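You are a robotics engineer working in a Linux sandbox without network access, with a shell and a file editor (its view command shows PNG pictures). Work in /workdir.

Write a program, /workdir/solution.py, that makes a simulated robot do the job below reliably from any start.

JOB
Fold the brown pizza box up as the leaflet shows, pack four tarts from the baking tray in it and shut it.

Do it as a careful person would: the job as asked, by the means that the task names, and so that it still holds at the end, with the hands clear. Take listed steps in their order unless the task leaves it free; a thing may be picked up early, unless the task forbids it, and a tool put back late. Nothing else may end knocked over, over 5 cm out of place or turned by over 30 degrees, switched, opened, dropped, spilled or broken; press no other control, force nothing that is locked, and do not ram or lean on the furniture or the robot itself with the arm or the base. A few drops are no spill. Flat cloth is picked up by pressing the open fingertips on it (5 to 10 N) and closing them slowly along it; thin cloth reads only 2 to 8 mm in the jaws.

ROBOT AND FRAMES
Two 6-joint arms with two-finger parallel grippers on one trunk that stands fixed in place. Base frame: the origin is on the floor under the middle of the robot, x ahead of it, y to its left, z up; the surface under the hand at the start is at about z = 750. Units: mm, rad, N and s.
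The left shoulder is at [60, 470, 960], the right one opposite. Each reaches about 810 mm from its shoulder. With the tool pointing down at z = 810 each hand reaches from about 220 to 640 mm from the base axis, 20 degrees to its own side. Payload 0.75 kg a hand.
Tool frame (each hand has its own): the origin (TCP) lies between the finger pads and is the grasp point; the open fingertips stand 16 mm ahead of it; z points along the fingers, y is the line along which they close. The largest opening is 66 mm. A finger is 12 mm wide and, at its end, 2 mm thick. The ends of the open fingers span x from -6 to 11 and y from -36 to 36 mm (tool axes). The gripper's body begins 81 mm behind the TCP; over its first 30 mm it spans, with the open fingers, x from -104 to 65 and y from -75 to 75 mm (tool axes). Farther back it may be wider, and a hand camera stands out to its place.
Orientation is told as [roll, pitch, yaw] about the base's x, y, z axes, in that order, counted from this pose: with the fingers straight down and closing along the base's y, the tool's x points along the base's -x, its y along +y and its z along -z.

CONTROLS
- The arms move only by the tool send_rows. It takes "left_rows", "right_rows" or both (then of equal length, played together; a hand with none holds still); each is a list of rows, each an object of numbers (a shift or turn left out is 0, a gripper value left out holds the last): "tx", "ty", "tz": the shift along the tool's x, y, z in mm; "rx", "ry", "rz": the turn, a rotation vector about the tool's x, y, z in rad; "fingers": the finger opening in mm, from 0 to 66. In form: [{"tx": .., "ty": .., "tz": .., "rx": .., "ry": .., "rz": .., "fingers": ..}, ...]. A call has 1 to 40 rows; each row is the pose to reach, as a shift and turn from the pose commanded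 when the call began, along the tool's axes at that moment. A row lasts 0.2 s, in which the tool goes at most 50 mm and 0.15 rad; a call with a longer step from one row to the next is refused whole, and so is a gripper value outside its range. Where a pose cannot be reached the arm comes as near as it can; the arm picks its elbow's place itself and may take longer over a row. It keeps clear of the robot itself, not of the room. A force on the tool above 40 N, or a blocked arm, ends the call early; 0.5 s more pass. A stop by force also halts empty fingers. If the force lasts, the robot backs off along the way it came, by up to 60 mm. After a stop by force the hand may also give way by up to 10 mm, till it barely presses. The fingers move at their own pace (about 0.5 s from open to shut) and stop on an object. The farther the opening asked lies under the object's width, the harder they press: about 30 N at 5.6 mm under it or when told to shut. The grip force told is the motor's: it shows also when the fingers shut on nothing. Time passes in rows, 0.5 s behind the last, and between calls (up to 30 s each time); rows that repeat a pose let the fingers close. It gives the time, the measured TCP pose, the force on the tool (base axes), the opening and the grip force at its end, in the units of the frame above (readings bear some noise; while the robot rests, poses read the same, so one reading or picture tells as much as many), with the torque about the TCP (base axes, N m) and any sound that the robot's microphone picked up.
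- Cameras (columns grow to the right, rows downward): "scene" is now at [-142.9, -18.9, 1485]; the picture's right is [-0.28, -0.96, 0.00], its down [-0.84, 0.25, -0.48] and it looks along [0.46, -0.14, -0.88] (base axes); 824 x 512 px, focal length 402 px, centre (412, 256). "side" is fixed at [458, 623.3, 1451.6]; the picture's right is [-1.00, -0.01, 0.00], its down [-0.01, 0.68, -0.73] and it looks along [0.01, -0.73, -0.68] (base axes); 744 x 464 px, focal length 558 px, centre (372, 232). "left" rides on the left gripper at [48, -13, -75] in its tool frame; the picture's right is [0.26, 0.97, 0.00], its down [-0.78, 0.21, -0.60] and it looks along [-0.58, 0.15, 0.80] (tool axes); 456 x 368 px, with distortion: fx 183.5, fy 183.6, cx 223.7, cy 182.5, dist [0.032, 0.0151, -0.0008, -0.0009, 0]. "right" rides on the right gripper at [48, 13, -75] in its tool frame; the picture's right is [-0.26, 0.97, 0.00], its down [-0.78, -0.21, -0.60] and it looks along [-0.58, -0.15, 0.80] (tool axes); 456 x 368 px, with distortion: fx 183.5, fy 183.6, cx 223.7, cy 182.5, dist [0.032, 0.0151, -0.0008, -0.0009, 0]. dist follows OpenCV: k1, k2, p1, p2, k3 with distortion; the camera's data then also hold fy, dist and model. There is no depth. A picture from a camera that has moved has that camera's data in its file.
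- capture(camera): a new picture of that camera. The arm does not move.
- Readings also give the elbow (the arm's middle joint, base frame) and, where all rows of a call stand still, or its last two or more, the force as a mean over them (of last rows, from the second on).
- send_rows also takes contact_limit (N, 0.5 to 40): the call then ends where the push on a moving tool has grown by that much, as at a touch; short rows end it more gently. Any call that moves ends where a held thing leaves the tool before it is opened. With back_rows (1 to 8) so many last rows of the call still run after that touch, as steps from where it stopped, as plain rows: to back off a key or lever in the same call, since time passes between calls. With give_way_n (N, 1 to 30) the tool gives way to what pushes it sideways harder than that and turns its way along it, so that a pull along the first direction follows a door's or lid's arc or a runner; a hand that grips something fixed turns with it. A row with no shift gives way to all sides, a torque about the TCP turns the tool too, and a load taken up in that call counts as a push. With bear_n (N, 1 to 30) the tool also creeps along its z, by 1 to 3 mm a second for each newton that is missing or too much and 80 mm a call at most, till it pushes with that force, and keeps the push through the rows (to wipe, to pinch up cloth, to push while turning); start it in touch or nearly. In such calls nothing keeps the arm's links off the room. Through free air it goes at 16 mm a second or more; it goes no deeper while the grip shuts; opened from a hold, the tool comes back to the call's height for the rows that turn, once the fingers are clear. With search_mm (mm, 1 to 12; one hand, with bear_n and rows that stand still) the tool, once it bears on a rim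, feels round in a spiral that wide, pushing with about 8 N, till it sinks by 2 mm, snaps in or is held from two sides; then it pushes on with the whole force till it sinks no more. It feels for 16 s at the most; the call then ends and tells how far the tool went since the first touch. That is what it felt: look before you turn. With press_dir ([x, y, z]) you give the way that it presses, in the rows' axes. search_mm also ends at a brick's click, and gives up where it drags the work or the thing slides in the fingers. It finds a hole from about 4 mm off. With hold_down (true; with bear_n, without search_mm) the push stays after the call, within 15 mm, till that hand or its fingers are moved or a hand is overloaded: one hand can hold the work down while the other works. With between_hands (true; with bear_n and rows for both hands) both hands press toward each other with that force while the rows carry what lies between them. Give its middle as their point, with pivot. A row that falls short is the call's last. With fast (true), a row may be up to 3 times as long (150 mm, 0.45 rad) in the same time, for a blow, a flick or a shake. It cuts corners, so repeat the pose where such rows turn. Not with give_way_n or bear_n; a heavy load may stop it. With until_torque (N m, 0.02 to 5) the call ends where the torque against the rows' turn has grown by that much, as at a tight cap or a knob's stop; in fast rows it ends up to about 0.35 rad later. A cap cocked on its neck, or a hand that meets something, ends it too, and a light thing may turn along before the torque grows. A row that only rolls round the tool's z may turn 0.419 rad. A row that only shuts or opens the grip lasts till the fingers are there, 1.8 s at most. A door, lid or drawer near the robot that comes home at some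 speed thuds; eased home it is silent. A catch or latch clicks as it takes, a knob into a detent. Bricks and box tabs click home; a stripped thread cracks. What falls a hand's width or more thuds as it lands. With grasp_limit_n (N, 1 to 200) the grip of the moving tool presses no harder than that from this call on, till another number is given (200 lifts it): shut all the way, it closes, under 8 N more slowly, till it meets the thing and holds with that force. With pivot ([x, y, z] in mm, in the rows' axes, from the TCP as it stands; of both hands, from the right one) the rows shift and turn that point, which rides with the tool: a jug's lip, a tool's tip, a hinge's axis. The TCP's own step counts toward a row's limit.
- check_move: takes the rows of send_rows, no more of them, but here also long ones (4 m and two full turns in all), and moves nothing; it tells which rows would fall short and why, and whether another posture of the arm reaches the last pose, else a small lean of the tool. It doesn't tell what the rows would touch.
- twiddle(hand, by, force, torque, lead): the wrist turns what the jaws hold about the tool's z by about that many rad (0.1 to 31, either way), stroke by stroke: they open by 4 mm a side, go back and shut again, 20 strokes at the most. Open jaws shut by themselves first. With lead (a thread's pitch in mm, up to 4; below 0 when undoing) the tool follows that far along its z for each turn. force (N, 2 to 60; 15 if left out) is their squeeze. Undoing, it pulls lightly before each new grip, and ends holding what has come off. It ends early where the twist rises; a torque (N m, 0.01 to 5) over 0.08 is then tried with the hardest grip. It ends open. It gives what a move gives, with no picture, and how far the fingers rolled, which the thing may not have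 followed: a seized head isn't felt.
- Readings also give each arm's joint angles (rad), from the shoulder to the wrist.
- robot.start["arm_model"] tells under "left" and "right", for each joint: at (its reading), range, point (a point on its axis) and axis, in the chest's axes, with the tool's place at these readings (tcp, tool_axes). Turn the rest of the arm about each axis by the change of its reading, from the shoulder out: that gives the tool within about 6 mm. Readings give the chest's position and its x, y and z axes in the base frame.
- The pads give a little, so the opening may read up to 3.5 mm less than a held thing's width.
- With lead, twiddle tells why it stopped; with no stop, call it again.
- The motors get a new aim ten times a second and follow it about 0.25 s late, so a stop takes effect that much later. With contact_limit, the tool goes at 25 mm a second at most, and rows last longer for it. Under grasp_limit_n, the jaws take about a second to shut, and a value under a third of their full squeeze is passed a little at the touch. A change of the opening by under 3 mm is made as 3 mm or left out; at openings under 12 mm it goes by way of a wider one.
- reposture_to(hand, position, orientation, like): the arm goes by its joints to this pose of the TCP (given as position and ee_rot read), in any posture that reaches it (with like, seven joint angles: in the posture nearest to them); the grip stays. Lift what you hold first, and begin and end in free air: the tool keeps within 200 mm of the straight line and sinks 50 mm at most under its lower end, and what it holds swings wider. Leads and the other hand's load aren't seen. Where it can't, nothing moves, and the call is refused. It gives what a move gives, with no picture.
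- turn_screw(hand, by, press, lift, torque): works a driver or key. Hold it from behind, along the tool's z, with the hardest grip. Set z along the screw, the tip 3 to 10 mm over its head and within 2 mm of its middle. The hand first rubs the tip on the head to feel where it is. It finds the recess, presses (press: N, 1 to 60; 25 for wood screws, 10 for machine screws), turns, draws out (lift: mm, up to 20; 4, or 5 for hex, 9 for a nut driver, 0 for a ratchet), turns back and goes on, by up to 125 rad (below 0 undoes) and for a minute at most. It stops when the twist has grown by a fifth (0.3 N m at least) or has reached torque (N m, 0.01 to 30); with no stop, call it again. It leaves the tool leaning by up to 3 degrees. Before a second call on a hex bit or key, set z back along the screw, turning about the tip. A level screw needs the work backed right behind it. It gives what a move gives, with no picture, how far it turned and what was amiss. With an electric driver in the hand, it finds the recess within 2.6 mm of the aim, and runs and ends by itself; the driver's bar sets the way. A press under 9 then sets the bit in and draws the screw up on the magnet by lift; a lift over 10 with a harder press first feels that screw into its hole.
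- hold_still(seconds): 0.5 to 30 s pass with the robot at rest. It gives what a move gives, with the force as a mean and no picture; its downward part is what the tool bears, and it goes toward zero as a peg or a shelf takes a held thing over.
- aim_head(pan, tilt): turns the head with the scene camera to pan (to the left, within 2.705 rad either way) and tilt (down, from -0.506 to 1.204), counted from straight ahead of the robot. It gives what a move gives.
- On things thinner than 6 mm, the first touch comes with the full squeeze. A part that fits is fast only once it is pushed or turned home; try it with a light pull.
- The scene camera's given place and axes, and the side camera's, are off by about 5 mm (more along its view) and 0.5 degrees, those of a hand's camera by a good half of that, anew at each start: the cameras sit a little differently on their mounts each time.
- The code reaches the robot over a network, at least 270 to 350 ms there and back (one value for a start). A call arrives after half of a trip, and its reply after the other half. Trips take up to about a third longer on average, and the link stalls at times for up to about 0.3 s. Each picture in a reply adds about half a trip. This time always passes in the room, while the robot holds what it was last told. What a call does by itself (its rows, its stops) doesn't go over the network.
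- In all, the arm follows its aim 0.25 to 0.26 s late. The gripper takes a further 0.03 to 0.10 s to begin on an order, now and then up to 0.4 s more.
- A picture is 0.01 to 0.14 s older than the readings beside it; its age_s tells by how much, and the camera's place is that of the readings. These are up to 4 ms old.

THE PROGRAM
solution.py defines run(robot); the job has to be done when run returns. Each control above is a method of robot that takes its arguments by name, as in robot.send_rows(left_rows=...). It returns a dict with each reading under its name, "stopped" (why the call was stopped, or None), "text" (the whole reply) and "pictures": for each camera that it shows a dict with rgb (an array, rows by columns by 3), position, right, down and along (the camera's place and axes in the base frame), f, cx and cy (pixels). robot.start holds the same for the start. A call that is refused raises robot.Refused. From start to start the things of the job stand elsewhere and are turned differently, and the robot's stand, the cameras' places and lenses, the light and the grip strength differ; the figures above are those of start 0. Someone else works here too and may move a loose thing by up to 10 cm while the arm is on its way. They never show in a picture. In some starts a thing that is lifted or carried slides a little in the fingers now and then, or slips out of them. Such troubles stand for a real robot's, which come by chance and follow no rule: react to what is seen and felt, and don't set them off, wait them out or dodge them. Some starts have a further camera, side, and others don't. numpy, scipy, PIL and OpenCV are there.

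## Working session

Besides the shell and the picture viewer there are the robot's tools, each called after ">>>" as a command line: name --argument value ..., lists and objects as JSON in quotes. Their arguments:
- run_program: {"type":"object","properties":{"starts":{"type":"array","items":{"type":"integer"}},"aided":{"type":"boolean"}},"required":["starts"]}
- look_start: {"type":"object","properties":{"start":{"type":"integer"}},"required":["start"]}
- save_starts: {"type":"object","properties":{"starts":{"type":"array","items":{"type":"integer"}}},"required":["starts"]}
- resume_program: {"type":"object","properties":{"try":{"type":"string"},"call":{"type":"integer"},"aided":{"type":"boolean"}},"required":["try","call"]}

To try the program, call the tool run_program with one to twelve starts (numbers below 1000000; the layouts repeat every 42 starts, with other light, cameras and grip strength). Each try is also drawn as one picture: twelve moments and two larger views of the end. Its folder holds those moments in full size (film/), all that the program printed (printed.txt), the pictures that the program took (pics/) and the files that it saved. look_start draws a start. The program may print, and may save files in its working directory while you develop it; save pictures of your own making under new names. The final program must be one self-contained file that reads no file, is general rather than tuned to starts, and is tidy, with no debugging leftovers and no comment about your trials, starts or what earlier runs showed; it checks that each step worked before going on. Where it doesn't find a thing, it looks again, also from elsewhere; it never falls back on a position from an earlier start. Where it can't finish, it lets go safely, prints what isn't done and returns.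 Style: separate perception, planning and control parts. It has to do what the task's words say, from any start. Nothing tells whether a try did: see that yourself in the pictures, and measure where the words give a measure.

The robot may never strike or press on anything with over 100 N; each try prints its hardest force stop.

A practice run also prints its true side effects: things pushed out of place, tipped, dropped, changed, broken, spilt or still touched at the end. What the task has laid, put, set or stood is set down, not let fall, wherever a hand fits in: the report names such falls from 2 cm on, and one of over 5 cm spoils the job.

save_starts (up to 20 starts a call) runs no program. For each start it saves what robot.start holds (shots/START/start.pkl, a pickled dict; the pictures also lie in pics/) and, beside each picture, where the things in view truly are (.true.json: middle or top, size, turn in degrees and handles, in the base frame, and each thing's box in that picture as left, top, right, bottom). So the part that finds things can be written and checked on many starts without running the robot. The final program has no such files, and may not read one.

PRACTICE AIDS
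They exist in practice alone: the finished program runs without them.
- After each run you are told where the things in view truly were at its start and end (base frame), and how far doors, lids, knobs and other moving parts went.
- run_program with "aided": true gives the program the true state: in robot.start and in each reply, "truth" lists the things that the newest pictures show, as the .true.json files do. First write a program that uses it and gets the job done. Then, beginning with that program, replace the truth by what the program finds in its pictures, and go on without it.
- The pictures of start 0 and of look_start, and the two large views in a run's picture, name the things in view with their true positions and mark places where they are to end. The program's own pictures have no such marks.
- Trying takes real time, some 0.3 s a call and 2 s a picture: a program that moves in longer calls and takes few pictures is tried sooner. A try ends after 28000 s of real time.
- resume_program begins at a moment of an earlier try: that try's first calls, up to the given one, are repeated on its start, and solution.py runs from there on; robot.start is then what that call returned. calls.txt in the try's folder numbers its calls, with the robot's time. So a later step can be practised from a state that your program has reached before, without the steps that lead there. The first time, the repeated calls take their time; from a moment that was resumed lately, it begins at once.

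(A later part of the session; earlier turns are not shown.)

```bash
cd /workdir; cat src/c_see.py
```

```text
# ==========================================================================
# Perception
# ==========================================================================

class View:
    """One picture with its camera."""

    def __init__(self, picture):
        self.frame = pose(square_up([picture[k] for k in ('right', 'down', 'along')]), picture['position'])
        self.focal = np.array([picture['f'], picture.get('fy', picture['f'])])
        self.centre = np.array([picture['cx'], picture['cy']]) - 0.5
        self.distortion = np.array(picture.get('dist', np.zeros(5)), float)
        self.image = cv2.GaussianBlur(np.asarray(picture['rgb'], np.float32), (0, 0), 0.6)
        self.size = np.array(self.image.shape[1::-1])
        self.blinds = []

    def project(self, points):
        depth = np.maximum(points[..., 2], 1e-3)
        x, y = points[..., 0] / depth, points[..., 1] / depth
        k1, k2, p1, p2, k3 = self.distortion
        r2 = np.minimum(x * x + y * y, 9)
        k = 1 + r2 * (k1 + r2 * (k2 + r2 * k3))
        bent = [x * k + 2 * p1 * x * y + p2 * (r2 + 2 * x * x), y * k + p1 * (r2 + 2 * y * y) + 2 * p2 * x * y]
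        return np.clip(np.stack(bent, -1) * self.focal + self.centre, -9999, 9999)

    def mask_fingers(self, mount, width):
        """Notes, for each finger, the planes through the camera that bound what it hides."""
        back = inv(mount)
        self.blinds = []
        for sign in (1, -1):
            within = apply(back, (2, sign * (width / 2 + 5), 0))
            planes = [np.cross(apply(back, start), back[:3, :3] @ way)
                      for start, way, _, _ in finger_lines(sign, width)]
            self.blinds.append(unit(np.array([plane * np.sign(plane @ within) for plane in planes])))

    def shows(self, points, margin=3):
        pixels = self.project(points)
        shown = (points[..., 2] > 20) & ((pixels > margin) & (pixels < self.size - 1 - margin)).all(-1)
        for planes in self.blinds:
            shown &= (unit(points) @ planes.T).min(-1) < -margin / self.focal[0]
        return shown

    def sample(self, pixels, image=None):
        pixels = pixels.astype(np.float32)
        return cv2.remap(self.image if image is None else image, pixels[..., 0], pixels[..., 1], cv2.INTER_LINEAR)

    def normals(self, points, along, outward):
        """Pixels of edge points, the edges' outward normals there, and their pixels per mm."""
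        pixels = self.project(points)
        run = self.project(points + along) - pixels
        normal = unit(run[:, ::-1] * (1, -1))
        normal *= np.sign(np.sum(normal * (self.project(points + outward) - pixels), 1))[:, None]
        return pixels, normal, np.linalg.norm(run, axis=1)


def warmth(colour):
    return (colour[..., 0] - colour[..., 2]) / (colour[..., 0] + colour[..., 2] + 30)


def brightness(colour):
    return colour.sum(-1)


def card_to_ground(inner, outer):
    """How clearly brown card gives way to a paler, colder ground."""
    likely = ((brightness(outer) > 0.62 * brightness(inner)) & (brightness(inner) > 40)
              & (inner[..., 2] > 0.3 * inner[..., 0]))
    return likely * (warmth(inner) - warmth(outer)) / 0.07


def dark_to_light(inner, outer):
    return (brightness(outer) - brightness(inner)) / (brightness(outer) + brightness(inner) + 30) / 0.25


def find_edges(view, pixels, normals, reach, contrast):
    """Offsets along the normals of the clearest steps in colour, and whether each is clear enough."""
    steps = np.arange(-reach - 3, reach + 3.01, 0.5)
    profile = view.sample(pixels[:, None] + normals[:, None] * steps[None, :, None])
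    smooth = cv2.blur(profile, (3, 1))
    inner, outer, steps = smooth[:, 1:-11], smooth[:, 11:-1], steps[6:-6]
    score = contrast(inner, outer) * (1 - 0.4 * (steps / reach) ** 2)
    rows, best = np.arange(len(pixels)), score.argmax(1)
    inner, outer = inner[rows, best], outer[rows, best]
    window = profile[rows[:, None], best[:, None] + np.arange(1, 12)]
    mix = np.einsum('nkc,nc->nk', window - outer[:, None], inner - outer)
    mix /= np.sum((inner - outer) ** 2, 1)[:, None] + 1e-6
    return steps[best] - 2.75 + 0.5 * np.clip(mix, 0, 1).sum(1), score[rows, best] > 1


def robust_step(jacobian, offsets, found, scale, prior, at):
    """A step that moves edges onto their offsets, the pictures' information, and what is left over."""
    step = np.zeros(len(at))
    for _ in range(6):
        weights = found / (1 + ((offsets - jacobian @ step) / scale) ** 2) ** 2 / (3 * scale ** 2)
        information = jacobian.T @ (jacobian * weights[:, None])
        step = np.linalg.solve(information + prior, jacobian.T @ (weights * offsets) - prior @ at)
    return step, information, offsets - jacobian @ step


def finger_lines(sign, width):
    """The outline of a fingertip in the tool frame: each line's start, way, outward side and clear stretch."""
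    return (((8.8, sign * (width / 2 + 1), 16), (0.163, sign * 0.567, -1), (1, 0, 0), range(2, 23, 2)),
            ((-1.3, sign * width / 2, 16), (1, 0, 0), (0, -sign, 0), range(2, 9)),
            ((-1.3, sign * width / 2, 16), (-0.35, sign * 0.095, -1), (-1, 0, 0), range(2, 23, 2)))


def find_mount(view, stated):
    """Where a hand camera sits on its tool, from the open fingertips in its picture; None if unclear."""
    rows = [(np.add(start, np.multiply(way, s)), way, outward)
            for sign in (1, -1) for start, way, outward, stretch in finger_lines(sign, OPEN) for s in stretch]
    points, along, outward = np.array(rows, float).transpose(1, 0, 2)
    back, offset = inv(stated), np.zeros(3)
    for reach in (14, 8, 4, 3):
        pixels, normals, _ = view.normals(apply(back, points - offset), along @ stated[:3, :3],
                                          outward @ stated[:3, :3])
        offsets, found = find_edges(view, pixels, normals, reach, dark_to_light)
        jacobian = slopes(lambda x: np.sum(view.project(apply(back, points - x)) * normals, 1), offset)
        step, _, left = robust_step(jacobian, offsets, found, max(0.6, reach / 3), np.eye(3) / 25, offset)
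        offset += step
    good = (found & (np.abs(left) < 0.8)).reshape(2, -1).mean(1)
    return shift(*offset) @ stated if good.min() > 0.7 else None


def tint(view):
    """Each pixel's warmth over that of the white table, and its brightness as a share of the table's."""
    blue = view.image[..., 2]
    table = np.median(view.image[blue >= np.percentile(blue, 88)], axis=0)
    return warmth(view.image) - warmth(table), brightness(view.image) / brightness(table)


def card_map(view):
    """1 where the picture shows card, -1 where it shows the table, 0 where it shows something else."""
    warm, light = tint(view)
    card = np.clip((warm - 0.1) / 0.04, -1, 1)
    return (card * np.where(card > 0, (warm < 0.33) & (light > 0.15), light > 0.5)).astype(np.float32)


def box_probes(eye, folds):
    """Points on the card (sign 1) and on the table round it (sign -1), as seen from an eye in the box frame."""
    frames = panel_frames(folds)
    grid = np.mgrid[-170:171:17, -385:230:17].reshape(2, -1).T.astype(float)
    ring = np.array([(cos(a), sin(a), 0) for a in range(0, 360, 45)])
    on_card = np.vstack([apply(frames[name], np.insert(grid[inside(panel.outline, grid)], 2, CARD, 1))
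                         for name, panel in PANELS.items()])
    ground = np.insert(grid, 2, 0, 1)

    def covered(points, radius):
        return np.array([np.isfinite(ray_hits(frames, eye, points + radius * r).min(0)) for r in ring])

    on_card = on_card[covered(on_card, 4).all(0) & ~covered(on_card, 40).all(0)]
    ground = ground[~covered(ground, 4).any(0) & covered(ground, 32).any(0)]
    return np.vstack([on_card, ground]), np.r_[np.ones(len(on_card)), -np.ones(len(ground))]


def search_box(view, camera, guess, folds, reach, reach_turn):
    """The box's frame on the table that best explains where the picture shows card, and how well (up to 1)."""
    card, back = card_map(view), inv(camera)
    best = None
    for gap, gap_turn in ((14, 7), (4, 2)):
        points, signs = box_probes(apply(inv(guess), camera[:3, 3]), folds)
        line = np.arange(-(reach // gap), reach // gap + 1) * gap
        moves = np.array([(x, y, 0) for x in line for y in line], float)
        best = (-np.inf,)
        for angle in np.arange(-(reach_turn // gap_turn), reach_turn // gap_turn + 1) * gap_turn:
            turned = guess @ turn(z=angle)
            seen = apply(back @ turned, points) + (moves @ back[:3, :3].T)[:, None]
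            shown = view.shows(seen)
            votes = (view.sample(view.project(seen), card) * shown) @ signs
            scores = votes / (shown.sum(1) + 40) - np.linalg.norm(moves, axis=1) * 2e-4 - abs(angle) * 4e-4
            if scores.max() > best[0]:
                best = scores.max(), shift(*moves[scores.argmax()]) @ turned
        guess, reach, reach_turn = best[1], 16, 8
    return guess, best[0]


Outline = namedtuple('Outline', 'panels points pixels normals')


def box_outline(view, seen_at, folds):
    """The card's edges that should stand out against the table; seen_at is the box in the camera's frame."""
    frames = panel_frames(folds)
    panels = EDGES[:, 0].astype(int)
    maps = np.array(list(frames.values()))[panels]
    flat = np.c_[EDGES[:, 1:3], np.full(len(panels), CARD / 2)]
    points = np.einsum('nij,nj->ni', maps[:, :3, :3], flat) + maps[:, :3, 3]
    along, face = np.einsum('nij,nj->ni', maps[:, :3, :2], EDGES[:, 3:5]), maps[:, :3, 2]
    eye = inv(seen_at)[:3, 3]
    distance = np.linalg.norm(points - eye, axis=1)
    outward = unit(np.cross(along, points - eye))
    outward *= np.sign(np.sum(outward * np.cross(along, face), 1))[:, None]
    hits = ray_hits(frames, eye, points)
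    hits[panels, np.arange(len(panels))] = np.inf
    good = hits.min(0) > 1 - 2.5 / distance
    skin = np.sign(np.sum(outward * face, 1)) * CARD / 2
    flat[:, 2] += skin
    points += face * skin[:, None]
    pixel = distance / view.focal[0]
    for gap in (1.5, 3.5):
        good &= np.isinf(ray_hits(frames, eye, points + outward * (gap * pixel)[:, None]).min(0))
    points = apply(seen_at, points)
    pixels, normals, scale = view.normals(points, along @ seen_at[:3, :3].T, outward @ seen_at[:3, :3].T)
    good &= view.shows(points, 4) & (scale * pixel > 0.25)
    return Outline(panels[good], flat[good], pixels[good], normals[good])


Fit = namedtuple('Fit', 'seen_at shape information matched missed surprise')


class Shape:
    """The angles of the creases that have been bent, and their covariance."""

    def __init__(self, folds=(), doubt=np.zeros((0, 0))):
        self.folds, self.doubt = dict(folds), doubt

    def guessing(self, guess, spread):
        folds = {**self.folds, **guess}
        doubt = np.pad(self.doubt, (0, len(folds) - len(self.folds))) + 0.5 * np.eye(len(folds))
        for number, name in enumerate(folds):
            if name in guess:
                doubt[number] = doubt[:, number] = 0
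                doubt[number, number] = spread ** 2
        return Shape(folds, doubt)


def fit_box(view, seen_at, pivot, doubt, shape, reaches=(22, 14, 9, 5, 3, 3)):
    """Adjusts the box's place in the camera's frame (as a twist about the pivot, with covariance
    doubt) and its shape, till the outline lies on the picture's edges."""
    prior = np.linalg.inv(block_diag(doubt, shape.doubt))
    change = np.zeros(len(prior))

    def state(x):
        bent = {name: angle + by for (name, angle), by in zip(shape.folds.items(), x[6:])}
        return pivot @ twist(x) @ inv(pivot) @ seen_at, bent

    def across(x):
        place, bent = state(x)
        maps = (place @ np.array(list(panel_frames(bent).values())))[outline.panels]
        points = np.einsum('nij,nj->ni', maps[:, :3, :3], outline.points) + maps[:, :3, 3]
        return np.sum(view.project(points) * outline.normals, 1)

    for reach in reaches:
        outline = box_outline(view, *state(change))
        if len(outline.panels) < 12:
            return None
        offsets, found = find_edges(view, outline.pixels, outline.normals, reach, card_to_ground)
        step, information, left = robust_step(slopes(across, change), offsets, found,
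                                              max(0.8, reach / 4), prior, change)
        change = change + step
    matched = found & (np.abs(left) < 1.5)
    lit = brightness(view.sample(outline.pixels[:, None] + outline.normals[:, None] * [[[-3], [3]]]))
    hidden = lit[:, 1] < 0.65 * np.median(lit[:, 0])
    total = np.linalg.inv(information + prior)
    place, bent = state(change)
    return Fit(place, Shape(bent, total[6:, 6:]), np.linalg.inv(total[:6, :6]) - prior[:6, :6],
               int(matched.sum()), int((~matched & ~hidden).sum()), change[:6] @ prior[:6, :6] @ change[:6])


class Calibration:
    """A Kalman filter over an arm's joint offsets (6), its tool offset (6) and the box's place (x, y, z, yaw)."""
    STRAY = np.diag(np.square([0.8, 0.8, 0.8, 0.25, 0.25, 0.25]))

    def __init__(self, chain, mount):
        self.chain, self.mount = chain, mount
        self.state = np.r_[np.zeros(14), TABLE, 0]
        self.doubt = np.diag(np.square([0.5, 1, 1.5, 2.5, 2.5, 3, 10, 10, 6, 2, 2, 2, 0, 0, 1.5, 0]))
        home = chain.frame(chain.zero)
        self.correct(lambda x: (self.tool(chain.zero, x) - home)[:3, 3], np.eye(3) * 5.0 ** 2)

    def tool(self, joints, state=None):
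        state = self.state if state is None else state
        return self.chain.frame(joints + np.radians(state[:6])) @ twist(state[6:12])

    def joints(self, tool, near):
        """The joint readings at which the tool truly is at this frame, and what they miss it by."""
        offsets = np.radians(self.state[:6])
        joints, miss = self.chain.solve(tool @ inv(twist(self.state[6:12])), near + offsets)
        return joints - offsets, miss

    def box(self, state=None):
        state = self.state if state is None else state
        return shift(*state[12:15]) @ turn(z=state[15])

    def expect_box(self, frame, spread, spread_turn):
        loose = [12, 13, 15]
        self.state[loose] = frame[0, 3], frame[1, 3], heading(frame)
        self.doubt[loose] = self.doubt[:, loose] = 0
        self.doubt[loose, loose] = np.square([spread, spread, spread_turn])

    def box_from_tool(self, joints, state=None):
        return inv(self.tool(joints, state)) @ self.box(state)

    def predict(self, joints):
        """The box in the camera's frame, and the covariance of that as a twist about the tool."""
        now = self.box_from_tool(joints)
        jacobian = slopes(lambda x: untwist(self.box_from_tool(joints, x) @ inv(now)), self.state)
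        return inv(self.mount) @ now, jacobian @ self.doubt @ jacobian.T + self.STRAY

    def update(self, joints, fit):
        seen = self.mount @ fit.seen_at
        noise = np.linalg.inv(fit.information + 1e-5 * np.eye(6)) + self.STRAY
        self.correct(lambda x: untwist(self.box_from_tool(joints, x) @ inv(seen)), noise)

    def correct(self, error, noise):
        state = self.state
        for _ in range(3):
            jacobian = slopes(error, state)
            gain = self.doubt @ jacobian.T @ np.linalg.inv(jacobian @ self.doubt @ jacobian.T + noise)
            state = self.state - gain @ (error(state) + jacobian @ (self.state - state))
        self.state = state
        self.doubt = self.doubt - gain @ jacobian @ self.doubt
        self.doubt = (self.doubt + self.doubt.T) / 2


TART_RADIUS, TART_HEIGHT, TART_TOP = 25.5, 20.0, TABLE + 24


def yellowness(colour):
    lesser = np.minimum(colour[..., 0], colour[..., 1])
    return (lesser - colour[..., 2]) / (lesser + colour[..., 2] + 20)


def level_map(view, camera, image, corner, size, height, gap):
    """An image resampled on a level grid of the base frame: the grid, its values and where the picture shows it."""
    grid = np.dstack([*np.mgrid[:size[0]:gap, :size[1]:gap], np.zeros(np.ceil(np.divide(size, gap)).astype(int))])
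    grid += (*corner, height)
    points = apply(inv(camera), grid)
    return grid, view.sample(view.project(points), image), view.shows(points)


def find_tarts(view, camera):
    """The middles of the tarts' tops, clearest first: discs that are yellower than what is round them."""
    grid, yellow, shown = level_map(view, camera, yellowness(view.image), (210, -480), (490, 860), TART_TOP, 2)
    radius = np.hypot(*np.mgrid[-17:18, -17:18]) * 2

    def mean(kernel):
        kernel = (kernel / kernel.sum()).astype(np.float32)
        share = cv2.filter2D(shown.astype(np.float32), -1, kernel, borderType=cv2.BORDER_CONSTANT)
        return cv2.filter2D(yellow * shown, -1, kernel, borderType=cv2.BORDER_CONSTANT) / (share + 0.01), share

    (disc, share), (ring, _) = mean(radius < TART_RADIUS - 2), mean((radius > TART_RADIUS + 1) & (radius < 34))
    score, tarts = (disc - ring) * (share > 0.7), []
    while score.max() > 0.145:
        best = np.unravel_index(score.argmax(), score.shape)
        tarts.append(grid[best])
        SC.append(round(float(score[best]), 2))  #D
        score[np.linalg.norm(grid - grid[best], axis=-1) < 1.6 * TART_RADIUS] = 0
    return tarts


def pastry_to_ground(inner, outer):
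    return (warmth(inner) - warmth(outer)) / 0.12


def fit_tart(view, camera, middle):
    """The middle of a tart's top, from its rim in a near picture; None if the rim is unclear."""
    outward = np.array([(cos(a), sin(a), 0) for a in range(0, 360, 6)])
    back, offset = inv(camera), np.zeros(3)
    along = np.cross((0, 0, 1), outward) @ camera[:3, :3]

    def rim(x):
        return apply(back, middle + (x[0], x[1], 0) + outward * (TART_RADIUS + x[2]))

    for reach in (8, 5, 3):
        pixels, normals, _ = view.normals(rim(offset), along, outward @ camera[:3, :3])
        offsets, found = find_edges(view, pixels, normals, reach, pastry_to_ground)
        found &= view.shows(rim(offset), 5)
        jacobian = slopes(lambda x: np.sum(view.project(rim(x)) * normals, 1), offset)
        step, _, left = robust_step(jacobian, offsets, found, max(1.5, reach / 3), np.diag([0.02, 0.02, 0.5]), offset)
        offset += step
    return middle + (offset[0], offset[1], 0) if (found & (np.abs(left) < 2.5)).mean() > 0.4 else None


def table_edge(view):
    """The least x at which the scene picture shows the table before the robot."""
    warm, light = tint(view)
    grid, light, shown = level_map(view, view.frame, light * (warm < 0.1), (180, -760), (300, 1060), TABLE, 2)
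    profile = np.percentile(light * shown, 70, axis=1)
    return grid[np.argmax(profile > 0.75 * np.median(profile[-50:])), 0, 0]
```

```bash
cd /workdir; ls; ls tries | tail -12; cat dev/tr.sh dev/log.sh; dev/tr.sh 073 | head -80
```

```text
__pycache__
dev
pics
runs
shots
solution.py
src
src_old
start0
v
#!/bin/bash
# tr.sh RUN: the troubles and the stages' first calls
for d in /workdir/runs/$1_start*; do echo "--- ${d##*start}: $(grep '== stage' $d/out.txt | sed -e 's/.*call \([0-9]*\) .*/\1/' | tr '\n' ' ')"; grep "TROUBLE\|FAILED\|GAVE\|DONE\|Traceback" $d/out.txt | sed -e 's/(the readings.*commanded//' -e 's/stopped in //' -e 's/([a-z]* hand): the force on the tool passed its limit//' -e 's/:[0-9]\{4\}//g' | cut -c1-150; done
#!/bin/bash
# log.sh RUN_startN [from-stage] [to-stage]: the log without the looks that changed nothing
grep -v "^[0-9]* look[RL].*] $" /workdir/runs/$1/out.txt | sed -e 's/lookR.*T\[[^]]*\]/look/' | cut -c1-170 | sed -n "/stage ${2:-0}/,/stage ${3:-99}/p"
--- 1: 0 14 192 
200 TROUBLE the box is not where it was expected look < look < hover < overview < twist_ear < twist < fold_ears
209 TROUBLE the box is not where it was expected look < look < hover < overview
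218 TROUBLE the box is not where it was expected look < look < hover < overview
227 TROUBLE the box is not where it was expected look < look < hover < overview
236 TROUBLE the box is not where it was expected look < look < hover < overview
245 TROUBLE the box is not where it was expected look < look < hover < overview
FAILED folding the ears
--- 10: 0 14 177 215 391 468 492 562 682 
== DONE call 713 t1636
--- 15: 0 14 296 328 580 664 677 748 870 
401 TROUBLE the right arm was row 7  at 40 N   prise < crease < crease_front
== DONE call 955 t2209
--- 16: 0 14 171 209 367 450 463 533 654 
622 TROUBLE the right arm was row 3 (right hand): the held thing left the tool; the commanded pose is now the measured one pick < pack < pack_tarts
== DONE call 691 t1588
--- 18: 0 14 197 249 470 556 580 650 770 
== DONE call 801 t1790
--- 19: 0 14 195 227 323 407 420 
436 TROUBLE the right arm was row 5  at 45 N (the readings are from after the stop) (hand on the ot travel < move < hover < overview < hold_box < fold
442 TROUBLE the left arm was short of its goal travel < move < park < clear_hands
447 TROUBLE the left arm was short of its goal travel < move < park < clear_hands
451 TROUBLE the left arm was short of its goal travel < move < park < clear_hands
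455 TROUBLE the left arm was short of its goal travel < move < park < clear_hands
459 TROUBLE the left arm was short of its goal travel < move < park < clear_hands
FAILED folding the lid
--- 4: 0 14 186 218 351 436 449 518 638 
690 TROUBLE the right arm was row 7  at 42 N   shut_lid < shut < shut_box
782 TROUBLE the lid does not stay shut shut_box
872 TROUBLE the lid does not stay shut shut_box
962 TROUBLE the lid does not stay shut shut_box
1060 TROUBLE the lid does not stay shut shut_box
== DONE call 1127 t2471
--- 5: 0 12 189 255 414 533 546 616 736 
454 TROUBLE the left arm was row 7  at 46 N  po turn_over < roll < roll_front
== DONE call 767 t1639
--- 6: 0 14 250 302 451 539 563 633 714 
166 TROUBLE the right arm was row 4  at 40 N   prise < crease < fold_sides
== DONE call 745 t1712ls: cannot access 'tries': No such file or directory
```

```bash
cd /workdir; ls runs/073_start19; sed -n '/stage 4/,$p' runs/073_start19/out.txt | cut -c1-200 | head -120
```

```text
calls.txt
film
film.png
log.pkl
out.txt
pics
printed.txt
solution.py
state_0.pkl
state_1.pkl
state_2.pkl
state_3.pkl
state_4.pkl
state_5.pkl
state_6.pkl
state_end.pkl
== stage 4 rolling the front wall over call 323 t782
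327 lookR 136/3 s0 [421 -319 2] z-0 T[420 -316 2] 
331 lookR 165/20 s0 [367 -207 0] z-0 T[366 -203 0] 
333 lookL 238/5 s1 [366 -205 -1] z0 T[366 -203 0] 
335 lookL 242/20 s1 [364 -204 -1] z0 T[366 -203 0] 
337 lookL 194/4 s0 [363 -204 -1] z-0 T[366 -203 0] 
339 lookL 223/22 s2 [364 -206 -1] z-0 T[366 -203 0] 
341 lookR 106/10 s1 [367 -207 0] z-1 T[366 -203 0] fbe=84(83)
345 lookL 186/26 s1 [364 -205 -0] z-1 T[366 -202 0] 
351 raised tip [-59 68 50] err [-1 2 -4] F [1 3 -1] w66 g0
352 peek [366 -203 0] ffe=88 front=83 inner=85 nfe=88 top=7
354 turning tip [-63 79 38] err [-5 1 3] F [1 -3 5] w38 g2
358 turned tip [-58 78 32] err [-0 -0 -3] F [-2 0 1] w37 g1
359 peek [366 -203 0] ffe=89 front=86 inner=111 nfe=89 top=10
   STOP 360 stopped in row 7 (left hand): the held thing left the tool; the comman [0.1, 0.3, 2.2]
363 turning tip [-56 80 27] err [2 -1 3] F [0 -2 3] w32 g2
364 turned tip [-56 81 24] err [2 1 0] F [-2 2 4] w32 g1
365 peek [366 -203 0] ffe=90 front=90 inner=127 nfe=90 top=13
366 hooked tip [-56 81 24] err [2 1 0] F [-1 -0 4] w26 g6
367 peek [366 -202 0] ffe=90 front=90 inner=128 nfe=90 top=17
370 lookR 118/8 s0 [368 -206 0] z-0 T[366 -202 0] front=91(90) top=24(18) inner=127(128) fs=88(86) ffe=90(90)
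373 astride tip [50 81 21] err [-6 3 -4] F [6 5 -2] w36 g0
374 peek [372 -199 2] ffe=90 front=90 inner=128 nfe=90 top=20
   STOP 375 stopped in row 4 (left hand): the held thing left the tool; the comman [1.3, 1.8, -0.1]
   REFUSED left [0 0 -1]
   REFUSED right [-2 7 2]
378 squeezed tip [52 89 23] err [-4 1 -2] F [-2 -4 -4] w11 g15
379 peek [372 -200 0] ffe=90 front=91 inner=124 nfe=90 top=50
382 pinched tip [49 95 24] err [-7 7 -1] F [-1 -0 0] w13 g5
383 peek [370 -194 1] ffe=90 front=90 inner=123 nfe=90 top=46
384 lookL 230/19 s2 [367 -198 1] z1 T[370 -194 1] top=58(46) inner=122(123)
390 ridge 6 [0 -2 5]
391 ridge 11 [1 -3 11]
392 ridge 16 [-1 -2 20]
393 ridge 21 [2 -6 27]
394 ridge 25 [0 -3 30]
395 ridge 27 [2 -5 29]
   TEXT 396 heard: click, click
396 ridge 30 [2 -5 40]
396 right tip [49 95 24] err [-7 7 -1] F [3 3 6] w12 g5
397 peek [367 -195 0] front=90 inner=99 top=81
399 ridge 30 [1 -5 38]
401 peek [362 -192 -2] front=89 inner=86 top=93
407 lookR 182/15 s0 [363 -197 -2] z-1 T[362 -192 -2] top=84(93) inner=96(86)
== stage 5 raising the back wall call 407 t923
409 lookR 69/3 s0 [365 -196 -2] z-0 T[362 -192 -2] top=84(93) inner=96(86)
411 tipped tip [45 -127 181] err [-0 -0 2] F [-5 -1 14] w10 g11
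412 peek [363 -309 -1] back=88 front=90 inner=88 top=93
417 lookR 144/5 s0 [363 -201 -2] z-1 T[362 -193 -2] back=37(33) lid=-5(-1)
420 lookR 113/5 s0 [364 -196 -2] z-1 T[362 -193 -2] top=84(91) inner=96(88)
== stage 6 folding the lid call 420 t963
422 lookL 163/9 s0 [360 -195 -2] z0 T[362 -193 -2] top=84(91) inner=96(88)
424 lookL 167/9 s0 [361 -195 -2] z0 T[362 -193 -2] top=84(91) inner=96(88)
426 lookL 169/5 s0 [361 -195 -2] z0 T[362 -193 -2] top=84(91) inner=96(88)
428 lookL 180/7 s1 [360 -195 -2] z0 T[362 -193 -2] top=84(91) inner=96(88)
430 lookL 178/8 s1 [360 -196 -3] z1 T[362 -193 -2] top=84(91) inner=96(88)
432 lookL 183/5 s0 [360 -195 -2] z0 T[362 -193 -2] top=84(91) inner=96(88)
434 held tip [-63 13 110] err [24 -20 80] F [-2 9 6] w0 g27
   STOP 435 stopped in row 5 (right hand): the force on the tool passed its limit  [1.7, 1.4, 0.2]
436 TROUBLE the right arm was stopped in row 5 (right hand): the force on the tool passed its limit at 45 N (the readings are from after the stop) (hand on the ot travel:1221 < move:1273 < hover:1352 
437 peek [355 -189 -3] inner=88 top=91
   TEXT 441 left hand out of reach, approached as far as the arm can: row 13 (row 13: joint 4 at its end (1 is at the shoulder); short by 19.0 mm and 0.087 rad)
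   STOP 441 short of its goal [0.4, -0.6, -1.2]
442 TROUBLE the left arm was short of its goal travel:1221 < move:1274 < park:1282 < clear_hands:1376
443 peek [348 -188 -2] inner=88 top=91
   TEXT 446 left hand out of reach, approached as far as the arm can: row 16 (row 16: the arm would meet the robot's body; short by 1.0 mm and 0.087 rad)
   STOP 446 short of its goal [1.0, 0.3, 0.0]
447 TROUBLE the left arm was short of its goal travel:1221 < move:1274 < park:1282 < clear_hands:1376
448 peek [348 -188 -2] inner=88 top=91
   TEXT 450 left hand out of reach, approached as far as the arm can: row 1 (row 1: the arm would meet the robot's body; short by 2.0 mm and 0.105 rad)
   STOP 450 short of its goal [3.3, 0.0, 0.1]
451 TROUBLE the left arm was short of its goal travel:1221 < move:1274 < park:1282 < clear_hands:1376
452 peek [348 -188 -2] inner=88 top=91
   TEXT 454 left hand out of reach, approached as far as the arm can: row 1 (row 1: the arm would meet the robot's body; short by 2.0 mm and 0.105 rad)
   STOP 454 short of its goal [1.5, 0.4, 0.6]
455 TROUBLE the left arm was short of its goal travel:1221 < move:1274 < park:1282 < clear_hands:1376
456 peek [348 -188 -2] inner=88 top=91
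   TEXT 458 left hand out of reach, approached as far as the arm can: row 1 (row 1: the arm would meet the robot's body; short by 2.0 mm and 0.105 rad)
   STOP 458 short of its goal [0.6, 1.2, 1.4]
459 TROUBLE the left arm was short of its goal travel:1221 < move:1274 < park:1282 < clear_hands:1376
460 peek [348 -188 -2] inner=88 top=91
FAILED folding the lid
real 728 s
```

```bash
cd /workdir; sed -n 360,440p runs/073_start19/calls.txt | cut -c1-220; cat dev/harness.py 2>/dev/null | head -150; ls dev
```

```text
360 842.2 s send_rows
361 843.4 s reposture_to
362 844.5 s reposture_to
363 845.5 s send_rows
364 846.8 s send_rows
365 847.1 s capture
366 848.7 s send_rows
367 849.1 s capture
368 851.4 s send_rows
369 853.5 s send_rows
370 853.8 s capture
371 857.0 s send_rows
372 858.5 s send_rows
373 861.1 s send_rows
374 861.5 s capture
375 863.7 s send_rows
376 865.6 s send_rows
377 867.0 s send_rows
378 868.6 s send_rows
379 868.9 s capture
380 870.9 s send_rows
381 873.1 s send_rows
382 874.6 s send_rows
383 874.9 s capture
384 875.4 s capture
385 876.8 s reposture_to
386 878.2 s send_rows
387 879.9 s send_rows
388 881.1 s send_rows
389 883.3 s send_rows
390 885.4 s send_rows
391 887.1 s send_rows
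392 888.7 s send_rows
393 890.3 s send_rows
394 892.0 s send_rows
395 893.6 s send_rows
396 895.2 s send_rows
397 895.6 s capture
398 897.2 s send_rows
399 898.8 s send_rows
400 910.2 s hold_still
401 910.6 s capture
402 913.0 s send_rows
403 914.7 s send_rows
404 918.5 s send_rows
405 919.7 s reposture_to
406 923.4 s send_rows
407 923.7 s capture
408 927.8 s send_rows
409 928.1 s capture
410 933.3 s send_rows
411 938.0 s send_rows
412 938.4 s capture
413 943.4 s hold_still
414 949.2 s send_rows
415 951.3 s send_rows
416 955.1 s send_rows
417 955.4 s capture
418 961.2 s send_rows
419 963.1 s send_rows
420 963.5 s capture
421 967.9 s send_rows
422 968.2 s capture
423 969.8 s send_rows
424 970.1 s capture
425 971.6 s send_rows
426 971.9 s capture
427 973.7 s send_rows
428 974.0 s capture
429 975.6 s send_rows
430 976.0 s capture
431 977.5 s send_rows
432 977.8 s capture
433 979.5 s send_rows
434 981.8 s send_rows
435 983.5 s send_rows
436 988.2 s reposture_to
437 988.5 s capture
438 991.1 s send_rows
439 993.7 s send_rows
440 995.2 s send_rows
import pickle, base64, time, builtins, traceback
_out = open('out.txt', 'w') if not globals().get('DRY') else None
def print(*a):
    builtins.print(*a, file=_out, flush=True)
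NAMES = {'right side': 'near side', 'left side': 'far side', 'right front ear': 'near front ear', 'left front ear': 'far front ear',
         'right back ear': 'near back ear', 'left back ear': 'far back ear', 'front wall': 'front', 'wall top': 'top', 'inner wall': 'inner',
         'back wall': 'back', 'lid': 'lid', 'lid flap': 'flap', 'right lid wing': 'near wing', 'left lid wing': 'far wing'}
def f1(v): return '[' + ' '.join('%.1f' % x for x in np.ravel(v)) + ']'
def f0(v): return '[' + ' '.join('%.0f' % x for x in np.ravel(v)) + ']'
def short(n): return ''.join(w[0] for w in n.split()) if ' ' in n else n
SC, LOOKS, SEEN = [], [], set()
class Spy:
    def __init__(s, robot, n):
        s.robot, s.n, s.start, s.truth, s.Refused, s.last = robot, n, robot.start, robot.start.get('truth', []), robot.Refused, robot.start; s.time = robot.start.get('time', 0)
    def __getattr__(s, name):
        f = getattr(s.robot, name)
        def call(**k):
            r = f(**k); s.n += 1
            if r.get('truth') and r.get('pictures'): s.truth = r['truth']
            s.last = r; s.time = r.get('time', s.time)
            for line in r['text'].split('\n'):
                if ('heard' in line or 'short' in line) and name != 'capture': print('   TEXT', s.n, line[:200])
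            return r
        return call
    def true_folds(s):
        return {NAMES.get(t['name'][16:], t['name']): t['now'] for t in s.truth if 'now' in t}
    def true_box(s):
        b = [t for t in s.truth if t['name'] == 'brown pizza box']
        return shift(b[0]['centre'][0], b[0]['centre'][1], 750) @ turn(z=b[0]['yaw'] - 180) if b else None
    def true_tarts(s): return [np.array(t['centre']) for t in s.truth if t['name'] == 'tart']
def xyh(b): return f0([*b[:2, 3], heading(b)]) if b is not None else ''
class Dev(Bench):
    def look(s, arm, spread=8.0):
        before = dict(box=s.box, shape=dict(s.shape.__dict__), cal=pickle.dumps(arm.calibration.__dict__ | {'chain': None}), guesses=s.guesses, spread=spread, joints=arm.joints(), arm=arm.name, width=arm.reading('width'))
        folds = dict(s.folds)
        try:
            fit = Bench.look(s, arm, spread)
        finally:
            LOOKS.append(dict(before, n=s.robot.n, pic=s.robot.last['pictures'].get(arm.name), truth=s.robot.true_folds(), tbox=s.robot.true_box(), after=(s.box, dict(s.folds)), mount=arm.calibration.mount))
        tf = s.robot.true_folds()
        names = [n for n in PANELS if abs(s.folds.get(n, 0) - tf.get(n, s.folds.get(n, 0))) > 7 or abs(s.folds.get(n, 0) - folds.get(n, 0)) > 3]
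        print(s.robot.n, 'look%s %d/%d s%.0f' % (arm.name[0].upper(), fit.matched, fit.missed, fit.surprise), xyh(s.box), 'z%.0f' % (s.box[2, 3] - 750), 'T' + xyh(s.robot.true_box()),
              ' '.join('%s=%.0f(%s)' % (short(n), s.folds.get(n, 0), '%.0f' % tf[n] if n in tf else '?') for n in names))
        return fit
    def peek(s, tag='', cam='right'):
        if not PEEK: return
        s.robot.capture(camera=cam)
        print(s.robot.n, 'peek', xyh(s.robot.true_box()), ' '.join('%s=%.0f' % (short(n), v) for n, v in sorted(s.robot.true_folds().items()) if abs(v - s.folds.get(n, 0)) > 7 or short(n) in tag.split()))
    def tell(s, tag, box=None, arm=None):
        if box is not None: return print(s.robot.n, tag, xyh(box), 'T' + xyh(s.robot.true_box()))
        arm = arm or s.right; frame = s.box if arm.box is None else arm.box
        T = inv(frame) @ arm.tip(); A = inv(frame) @ arm.tip(arm.aim)
        print(s.robot.n, tag, 'tip', f0(T[:3, 3]), 'err', f0((T - A)[:3, 3]), 'F', f0(frame[:3, :3].T @ arm.reading('force')), 'w%.0f g%.0f' % (arm.reading('width'), arm.reading('grasp_force')))
    def tips(s, p, tag):
        R = s.right; C = R.box @ p.crease; T = inv(C) @ R.tip(); w = R.reading('width')
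        a, b = apply(T, [(0, -p.sign * w / 2, 0), (0, p.sign * w / 2, 0)])
        print(s.robot.n, tag, 'in', f0(a[1:]), '/%.0f' % p.inset, 'out', f0(b[1:]), 'w%.0f g%.0f' % (w, R.reading('grasp_force')), 'F', f0(C[:3, :3].T @ R.reading('force')))
    def tell_tart(s, arm, near, tart):
        T = s.robot.true_tarts()
        print(s.robot.n, 'tart', arm.name, f0(near[:2]), None if tart is None else f1(tart[:2]), 'T' + f0(min(T, key=lambda t: np.linalg.norm(t - near))) if T else '', SC[-6:]); SC.clear()
    def tell_packed(s):
        b = s.robot.true_box()
        print(s.robot.n, 'packed', *[f0(t[:2]) for t in s.packed], SC[-6:], 'T', *[f0(apply(inv(b), t)) for t in s.robot.true_tarts() if b is not None]); SC.clear()
    def tell_trouble(s, e):
        print(s.robot.n, 'TROUBLE', str(e)[:150], ' < '.join('%s:%d' % (f.name, f.lineno) for f in traceback.extract_tb(e.__traceback__)[::-1] if f.name not in ('carry_out', 'repeat', '<lambda>', 'send', 'follow', 'work')))
        s.peek('', 'scene'); s.troubles = getattr(s, 'troubles', 0) + 1
        if s.troubles >= MAX_TROUBLES: raise KeyboardInterrupt
    def save(s, name):
        arms = {a.name: {k: v for k, v in a.__dict__.items() if k not in ('robot', 'chain', 'calibration', 'reply', 'other')} | {'reply': {k: v for k, v in a.reply.items() if k not in ('pictures', 'truth', 'arm_model', 'text')}, 'chain': a.chain.__dict__,
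                'calibration': {k: v for k, v in a.calibration.__dict__.items() if k != 'chain'}} for a in (s.right, s.left)}
        pickle.dump(dict(n=s.robot.n, time=s.robot.time, eyes={k: p['position'] for k, p in s.robot.last.get('pictures', {}).items()}, arms=arms, job={k: v for k, v in s.__dict__.items() if k not in ('robot', 'right', 'left', 'shape', 'troubles')}, shape=s.shape.__dict__), open(f'state_{name}.pkl', 'wb'))
PEEK, MAX_TROUBLES, LAST = True, 4, 99
def exp(bench):
    for number in range(getattr(bench, 'stage', 0), min(len(STAGES), LAST + 1)):
        bench.stage = number; bench.save(number); name, stage = STAGES[number]
        print('== stage', number, name, 'call', bench.robot.n, 't%.0f' % bench.robot.time)
        if carry_out(bench, stage):
            builtins.print('FAILED', name); print('FAILED', name); return
    bench.stage = number + 1; bench.save(number + 1); print('== DONE call', bench.robot.n, 't%.0f' % bench.robot.time); bench.peek('back lid flap', 'scene')
def run(robot):
    if STATES:
        sts = [pickle.loads(base64.b64decode(b)) for b in STATES]
        st = min(sts, key=lambda st: match_state(st, robot.start))
        spy = Spy(robot, st['n']); job = Dev.__new__(Dev); job.__dict__.update(st['job']); job.robot = spy; job.shape = Shape(**st['shape'])
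        for name, d in st['arms'].items():
            a = Arm.__new__(Arm); a.__dict__.update(d); a.robot = spy
            a.chain = Chain.__new__(Chain); a.chain.__dict__.update(d['chain'])
            a.calibration = Calibration.__new__(Calibration); a.calibration.__dict__.update(d['calibration'], chain=a.chain)
            setattr(job, name, a)
        job.right.other, job.left.other = job.left, job.right
    else:
        job = Dev(Spy(robot, 0))
    t = time.time()
    try:
        exp(job)
    except KeyboardInterrupt:
        print('GAVE UP')
    except Failure as e:
        print('FAILURE', e, ' < '.join('%s:%d' % (f.name, f.lineno) for f in traceback.extract_tb(e.__traceback__)[::-1]))
    except Exception as e:
        print(traceback.format_exc()); builtins.print('CRASH', e)
    finally:
        job.save('end'); pickle.dump(dict(looks=LOOKS), open('log.pkl', 'wb')); print('real %.0f s' % (time.time() - t))
def match_state(st, start):
    if 'time' in start: return abs(st['time'] - start['time'])
    return min(np.linalg.norm(np.subtract(p['position'], st['eyes'].get(k, (9999, 0, 0)))) for k, p in start['pictures'].items())
armmodel.py
build.py
dry.py
dry_old.py
e1.py
e2.py
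e3.py
e4.py
e5.py
e6.py
e7.py
e8.py
e9.py
ed.py
harness.py
harness_old.py
kin.py
lib.py
log.sh
mk.sh
model0.py
mont.py
mv.py
o.sh
off.py
pk.py
strokes.py
summ.py
t.py
t1.py
t10.py
t11.py
t12.py
t13.py
t14.py
t15.py
t16.py
t17.py
t2.py
t20.py
t21.py
t22.py
t3.py
t4.py
t5.py
t6.py
t7.py
t8.py
t9.py
tr.sh
util.py
vis.py
x1.py
x2.py
x2_lid_ok.py
x3.py
x4.py
x5.py
x6.py
```

```bash
cd /workdir; for d in runs/073_start* runs/072_start*; do echo -n "$d: "; awk '{ if ($4=="hold_still" && $2-p>6.8) printf "%s:%.1f ", $1, $2-p; p=$2 }' $d/calls.txt; echo; done; cat dev/build.py; cat dev/dry.py
```

```text
runs/073_start1: 73:7.0 86:7.0 156:7.0 175:7.0 188:7.0 
runs/073_start10: 63:7.1 143:7.1 162:7.1 173:7.1 318:7.0 387:7.0 461:12.9 
runs/073_start15: 80:7.1 99:7.2 112:7.1 123:7.0 230:7.0 241:7.1 260:7.1 273:7.2 292:7.1 498:7.1 515:7.1 657:12.9 
runs/073_start16: 61:7.0 137:7.0 156:7.0 167:7.1 323:7.1 363:7.0 444:12.9 
runs/073_start18: 68:7.0 85:7.0 182:7.0 193:7.0 418:7.0 466:7.0 549:12.9 
runs/073_start19: 81:7.0 92:7.1 173:7.0 191:7.0 291:7.0 400:11.4 
runs/073_start4: 81:7.0 170:7.1 182:7.0 304:7.0 347:7.1 429:12.9 
runs/073_start5: 64:6.9 77:6.9 156:7.0 173:6.9 185:6.9 351:6.9 363:6.9 527:12.8 
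runs/073_start6: 94:7.1 107:7.1 119:7.1 229:7.1 246:7.0 399:7.1 447:7.0 532:12.8 
runs/072_start1: 76:7.0 129:7.0 152:7.0 169:7.0 266:7.0 311:7.1 385:12.9 
runs/072_start10: 95:7.1 178:7.1 190:7.1 339:7.1 350:7.1 
runs/072_start11: 61:6.9 72:6.9 157:6.9 171:6.9 302:6.9 344:6.9 411:12.8 
runs/072_start12: 63:7.1 76:7.1 162:7.1 179:7.1 309:7.1 349:7.1 424:12.8 
runs/072_start13: 72:7.0 83:7.0 147:7.0 168:7.0 181:7.0 317:7.0 425:12.8 
runs/072_start2: 70:7.0 83:7.0 154:7.0 175:7.1 268:7.0 279:7.0 321:7.0 401:12.8 
runs/072_start4: 75:7.1 93:7.0 154:7.0 171:7.0 365:6.9 376:7.1 422:7.1 527:12.9 
runs/072_start5: 66:6.9 79:6.9 175:6.9 187:6.9 304:6.9 322:6.9 377:6.9 664:12.8 
runs/072_start7: 82:7.1 93:7.1 161:7.1 173:7.1 275:7.1 324:7.0 408:12.9 
runs/072_start9: 94:7.0 161:7.0 172:7.0 284:7.0 295:6.9 338:6.9 419:12.8 
"""build.py: the final program.  build.py dev [extra.py] [RUN_startN:stage ...] [NAME=VALUE ...]: with the harness."""
import sys, glob, base64, pickle, py_compile, time, re
text = ''.join(open(p).read() for p in sorted(glob.glob('/workdir/src/*.py')))
if len(sys.argv) > 1:
    states, extra = [], ''
    for a in sys.argv[2:]:
        if a.endswith('.py'): extra += open(a).read()
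        elif '=' in a: extra += a + '\n'
        else:
            run, name = a.split(':'); d = glob.glob(f'/workdir/runs/{run}')[0]; blob = open(f'{d}/state_{name}.pkl', 'rb').read()
            states.append(base64.b64encode(blob)); print('resume', d.split('/')[-1], 'call', pickle.loads(blob)['n'])
    text += f'\nSTATES = {states!r}\n' + open('/workdir/dev/harness.py').read() + extra
else:
    text = ''.join(l for l in text.splitlines(True) if not l.rstrip().endswith('#D'))
open('/workdir/solution.py', 'w').write(text)
py_compile.compile('/workdir/solution.py', doraise=True); print(time.strftime('%H:%M'))
"""Dry run of solution.py (dev build) against a kinematic stand-in to catch slips of the pen and poses out of reach."""
import pickle, sys, numpy as np, json, glob, os
g = {'DRY': 1}; exec(open('/workdir/solution.py').read(), g); shift, turn, apply, inv = (g[k] for k in ('shift', 'turn', 'apply', 'inv'))
S = sys.argv[1]; st = pickle.load(open('/workdir/shots/%s/start.pkl' % S, 'rb'))
truth = [t for f in glob.glob('/workdir/shots/%s/pics/*.true.json' % S) for t in json.load(open(f))['things']]
loose = [np.array([*p, 774.0]) for p in np.unique([t['centre'][:2] for t in truth if t['name'] == 'tart'], axis=0)]
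rng = np.random.default_rng(int(S)); least = {}
class Fake:
    class Refused(Exception): pass
    def __init__(s):
        s.start = dict(st, truth=truth); s.t = 0; s.r = dict(s.start)
        s.K = {h: g['Chain'](st['arm_model'][h], np.array(st['chest position'])) for h in ('left', 'right')}
        s.q = {h: s.K[h].zero.copy() for h in s.K}; s.cmd = {h: s.K[h].tool for h in s.K}; s.w = {h: 66. for h in s.K}; s.tart = False
        if g.get('STATES'):
            for h, d in pickle.loads(g['base64'].b64decode(g['STATES'][0]))['arms'].items():
                s.K[h].__dict__.update(d['chain']); s.q[h] = d['aim']; s.cmd[h] = d['sent'] if d['sent'] is not None else s.K[h].tool
    def reply(s):
        r = dict(s.r, stopped=None, text='click', time=s.t)
        for h in s.K:
            T = s.cmd[h]; r[h + '_position'] = T[:3, 3]; r[h + '_ee_rot'] = g['Rotation'].from_matrix((T @ g['DOWN'])[:3, :3]).as_euler('xyz')
            r[h + '_joint angles'] = np.insert(s.q[h], 2, 0); r[h + '_width'] = max(s.w[h], 50 * s.tart)
        return r
    def go(s, h, T):
        s.cmd[h] = T; s.q[h], miss = s.K[h].solve(T, s.q[h]); lo, hi = s.K[h].limits.T
        if miss > 1 or (s.q[h] < lo).any() or (s.q[h] > hi).any() or s.q[h][2] < 0.35 or abs(s.q[h][4]) < 0.1:
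            where = ' '.join(f.name for f in g['traceback'].extract_stack() if f.filename == '<string>' and f.name not in ('run', 'exp', 'carry_out', 'call', 'send', 'follow', 'work', 'repeat', '<lambda>'))
            if where not in least: print(S, '!! edge', h, np.round(s.q[h], 2), '%.0f' % miss, where)
            least[where] = 1
    def reposture_to(s, hand, position, orientation):
        s.go(hand, g['pose'](g['Rotation'].from_euler('xyz', orientation).as_matrix() @ g['DOWN'][:3, :3], position)); s.t += 1.5; return s.reply()
    def send_rows(s, **k):
        if 'grasp_limit_n' in k: s.tart = k['grasp_limit_n'] < 6
        for h in s.K:
            rows = k.get(h + '_rows'); A = s.cmd[h]; L = A
            for row in rows or []:
                T = A @ g['twist']([row['tx'], row['ty'], row['tz'], *np.degrees([row['rx'], row['ry'], row['rz']])])
                d = g['untwist'](g['inv'](L) @ T); assert np.linalg.norm(d[:3]) <= 50 and np.linalg.norm(d[3:]) <= 8.59, d
                assert 0 <= row.get('fingers', 0) <= 66, row
                s.go(h, T); L = T; s.w[h] = row.get('fingers', s.w[h]); s.t += .2
        s.t += .9; return s.reply()
    def capture(s, camera): s.t += .4; return {'pictures': {camera: s.start['pictures'][camera]}, 'text': ''}
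    def hold_still(s, seconds): s.t += seconds; return s.reply()
    def aim_head(s, **k): return s.reply()
def look(s, arm, spread=8):
    s.robot.capture(camera='right'); s.shape = s.shape.guessing(s.guesses[-1], 5); s.guesses = [{}]; arm.box = s.box; return g['Fit'](0, 0, 0, 99, 0, 0)
B = g['Bench']; B.look = look
B.note_tarts = lambda s, view: setattr(s, 'tarts', list(loose))
g['find_tarts'] = lambda v, c: loose + inside
g['fit_tart'] = lambda v, c, m: m
inside = []
_put, _pick = g['put'], g['pick']
def pick(bench, arm, tart, lean):
    _pick(bench, arm, tart, lean); loose[:] = [t for t in loose if np.linalg.norm(t - tart) > 9]; arm.bench = bench
def put(arm, way):
    _put(arm, way); t = (way[-1] @ shift(z=-14))[:3, 3]; (inside if arm.name == 'right' else loose).append(t); del arm.bench
    if len(sys.argv) > 2: print('put', arm.name, t.round())
g['put'], g['pick'] = put, pick
_p = g['print']
g['print'] = lambda *a: _p(S, *a) if len(sys.argv) > 2 or any(k in str(x) for x in a for k in ('Traceback', 'FAIL', 'TROUBLE')) else None
g['Arm'].correct_push = lambda *a: False
g['Arm'].load = lambda s: (15.0, 0.0)

_init = g['Calibration'].__init__
def init(s, *a):
    _init(s, *a); s.state[:6] = rng.normal(size=6) * [0.3, .5, 1, 2, 2, 2]
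g['Calibration'].__init__ = init
os.chdir('/tmp'); f = Fake(); g['run'](f); print(S, 'sim time %.0f' % f.t)
```

```bash
cd /workdir; sed -n '1,/FAILED/p' runs/073_start1/out.txt | cut -c1-170 | sed -n '30,125p'
```

```text
70 nip d5 in [-19 2] /22 out [36 1] w55 g4 F [1 -3 14]
71 swept 156 in [-18 3] /20 out [-9 10] w11 g0 F [-4 4 25]
72 peek [449 -233 -10] ns=124
77 lookR 158/23 s0 [453 -241 -8] z-0 T[452 -235 -8] ns=74(73)
79 lookR 102/5 s0 [454 -237 -8] z-0 T[452 -235 -8] 
   STOP 82 stopped in row 13 (right hand): the held thing left the tool; the comm [-4.9, -1.9, 3.3]
84 swept 156 in [-43 3] /45 out [-21 17] w26 g3 F [-3 6 10]
85 peek [457 -234 -8] ns=136
90 lookR 158/25 s1 [466 -240 -6] z-0 T[465 -235 -6] ns=82(79)
92 lookR 115/23 s3 [463 -240 -6] z1 T[465 -235 -6] 
96 lookR 147/37 s0 [421 -286 1] z-0 T[421 -281 1] ns=79(79)
98 lookR 76/2 s0 [422 -285 1] z-1 T[421 -281 1] 
110 nip -1.2 d5 in [-13 2] /12 out [47 1] w60 g10 F [1 -2 20]
112 regrip in [-17 2] /12 out [42 5] w59 g13 F [-0 7 21]
113 peek [416 -281 0] fs=6 front=0 inner=0 ns=79 top=-0
114 lifted in [-15 3] /12 out [26 23] w46 g0 F [-2 4 17]
115 peek [411 -281 0] fs=11 front=1 inner=-0 ns=78 top=-0
118 lookR 157/16 s1 [412 -287 0] z0 T[411 -281 0] fs=8(11)
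120 lookR 75/2 s0 [413 -286 0] z-1 T[411 -281 0] 
123 nip d5 in [-13 2] /12 out [47 1] w60 g13 F [-0 -3 18]
124 swept 67 in [-17 3] /13 out [16 35] w46 g0 F [1 3 16]
125 peek [397 -284 0] fs=47
129 lookR 150/18 s2 [397 -292 1] z-0 T[397 -286 0] fs=21(25)
131 lookR 75/2 s0 [398 -291 0] z-1 T[397 -286 0] 
136 nip d5 in [-14 2] /15 out [43 1] w56 g6 F [1 0 21]
   STOP 137 stopped in row 12 (right hand): the held thing left the tool; the comm [-1.6, -0.2, 3.7]
139 swept 83 in [-20 2] /14 out [12 34] w44 g10 F [0 1 19]
140 peek [379 -289 1] fs=63
144 lookR 151/18 s2 [381 -295 1] z-0 T[381 -290 1] fs=36(34)
146 lookR 77/0 s0 [382 -295 1] z-0 T[381 -290 1] 
151 nip d5 in [-22 2] /20 out [34 0] w56 g6 F [1 -3 20]
   STOP 152 stopped in row 17 (right hand): the held thing left the tool; the comm [-1.4, -1.2, 5.6]
154 swept 156 in [-20 3] /19 out [-12 9] w10 g0 F [1 1 9]
155 peek [363 -293 2] fs=116
160 lookR 152/16 s3 [357 -300 2] z-0 T[356 -294 2] fs=68(64)
162 lookR 90/5 s0 [358 -298 2] z-0 T[356 -294 2] 
166 lookR 154/25 s0 [418 -293 -0] z-0 T[417 -287 0] 
168 lookR 77/4 s0 [420 -293 0] z-0 T[417 -287 0] 
   STOP 171 stopped in row 13 (right hand): the held thing left the tool; the comm [1.5, -0.1, 2.7]
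173 swept 156 in [-42 3] /40 out [-25 15] w21 g0 F [2 2 8]
174 peek [380 -293 2] fs=97
179 searched [392 -293 2] T[378 -292 2]
179 lookR 149/17 s1 [380 -299 2] z-0 T[378 -292 2] fs=71(68)
181 lookR 79/1 s0 [381 -299 3] z-0 T[378 -292 2] 
   STOP 184 stopped in row 13 (right hand): the held thing left the tool; the comm [2.3, 0.4, 1.5]
186 swept 156 in [-45 3] /43 out [-27 15] w22 g0 F [-0 3 8]
187 peek [337 -297 4] fs=95
192 lookR 144/95 s0 [373 -300 4] z-0 T[335 -297 4] fs=117(71)
== stage 2 folding the ears call 192 t430
195 twisted tip [61 -66 24] err [2 -4 2] F [-1 -1 7] w2 g21
196 peek [589 -387 -138] fs=66 ns=69
200 searched [463 -280 47] T[585 -375 -129]
200 TROUBLE the box is not where it was expected look:1343 < look:2033 < hover:1353 < overview:1361 < twist_ear:1544 < twist:1889 < fold_ears:1892
201 peek [585 -375 -129] fbe=-13 fs=68
207 scan 0.68 [455 -302 53] T[585 -375 -129]
209 searched [471 -292 51] T[585 -375 -129]
209 TROUBLE the box is not where it was expected look:1343 < look:2033 < hover:1353 < overview:1361
210 peek [585 -375 -129] fbe=-13 fs=68 ns=69
216 scan 0.71 [459 -310 55] T[585 -375 -129]
218 searched [467 -290 51] T[585 -375 -129]
218 TROUBLE the box is not where it was expected look:1343 < look:2033 < hover:1353 < overview:1361
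219 peek [585 -375 -129] fbe=-13 fs=68 ns=69
225 scan 0.71 [459 -310 55] T[585 -375 -129]
227 searched [467 -290 51] T[585 -375 -129]
227 TROUBLE the box is not where it was expected look:1343 < look:2033 < hover:1353 < overview:1361
228 peek [585 -375 -129] fbe=-13 fs=68 ns=69
234 scan 0.71 [459 -310 55] T[585 -375 -129]
236 searched [465 -290 50] T[585 -375 -129]
236 TROUBLE the box is not where it was expected look:1343 < look:2033 < hover:1353 < overview:1361
237 peek [585 -375 -129] fbe=-13 fs=68 ns=69
243 scan 0.71 [459 -310 55] T[585 -375 -129]
245 searched [467 -290 51] T[585 -375 -129]
245 TROUBLE the box is not where it was expected look:1343 < look:2033 < hover:1353 < overview:1361
246 peek [585 -375 -129] fbe=-13 fs=68 ns=69
FAILED folding the ears
```

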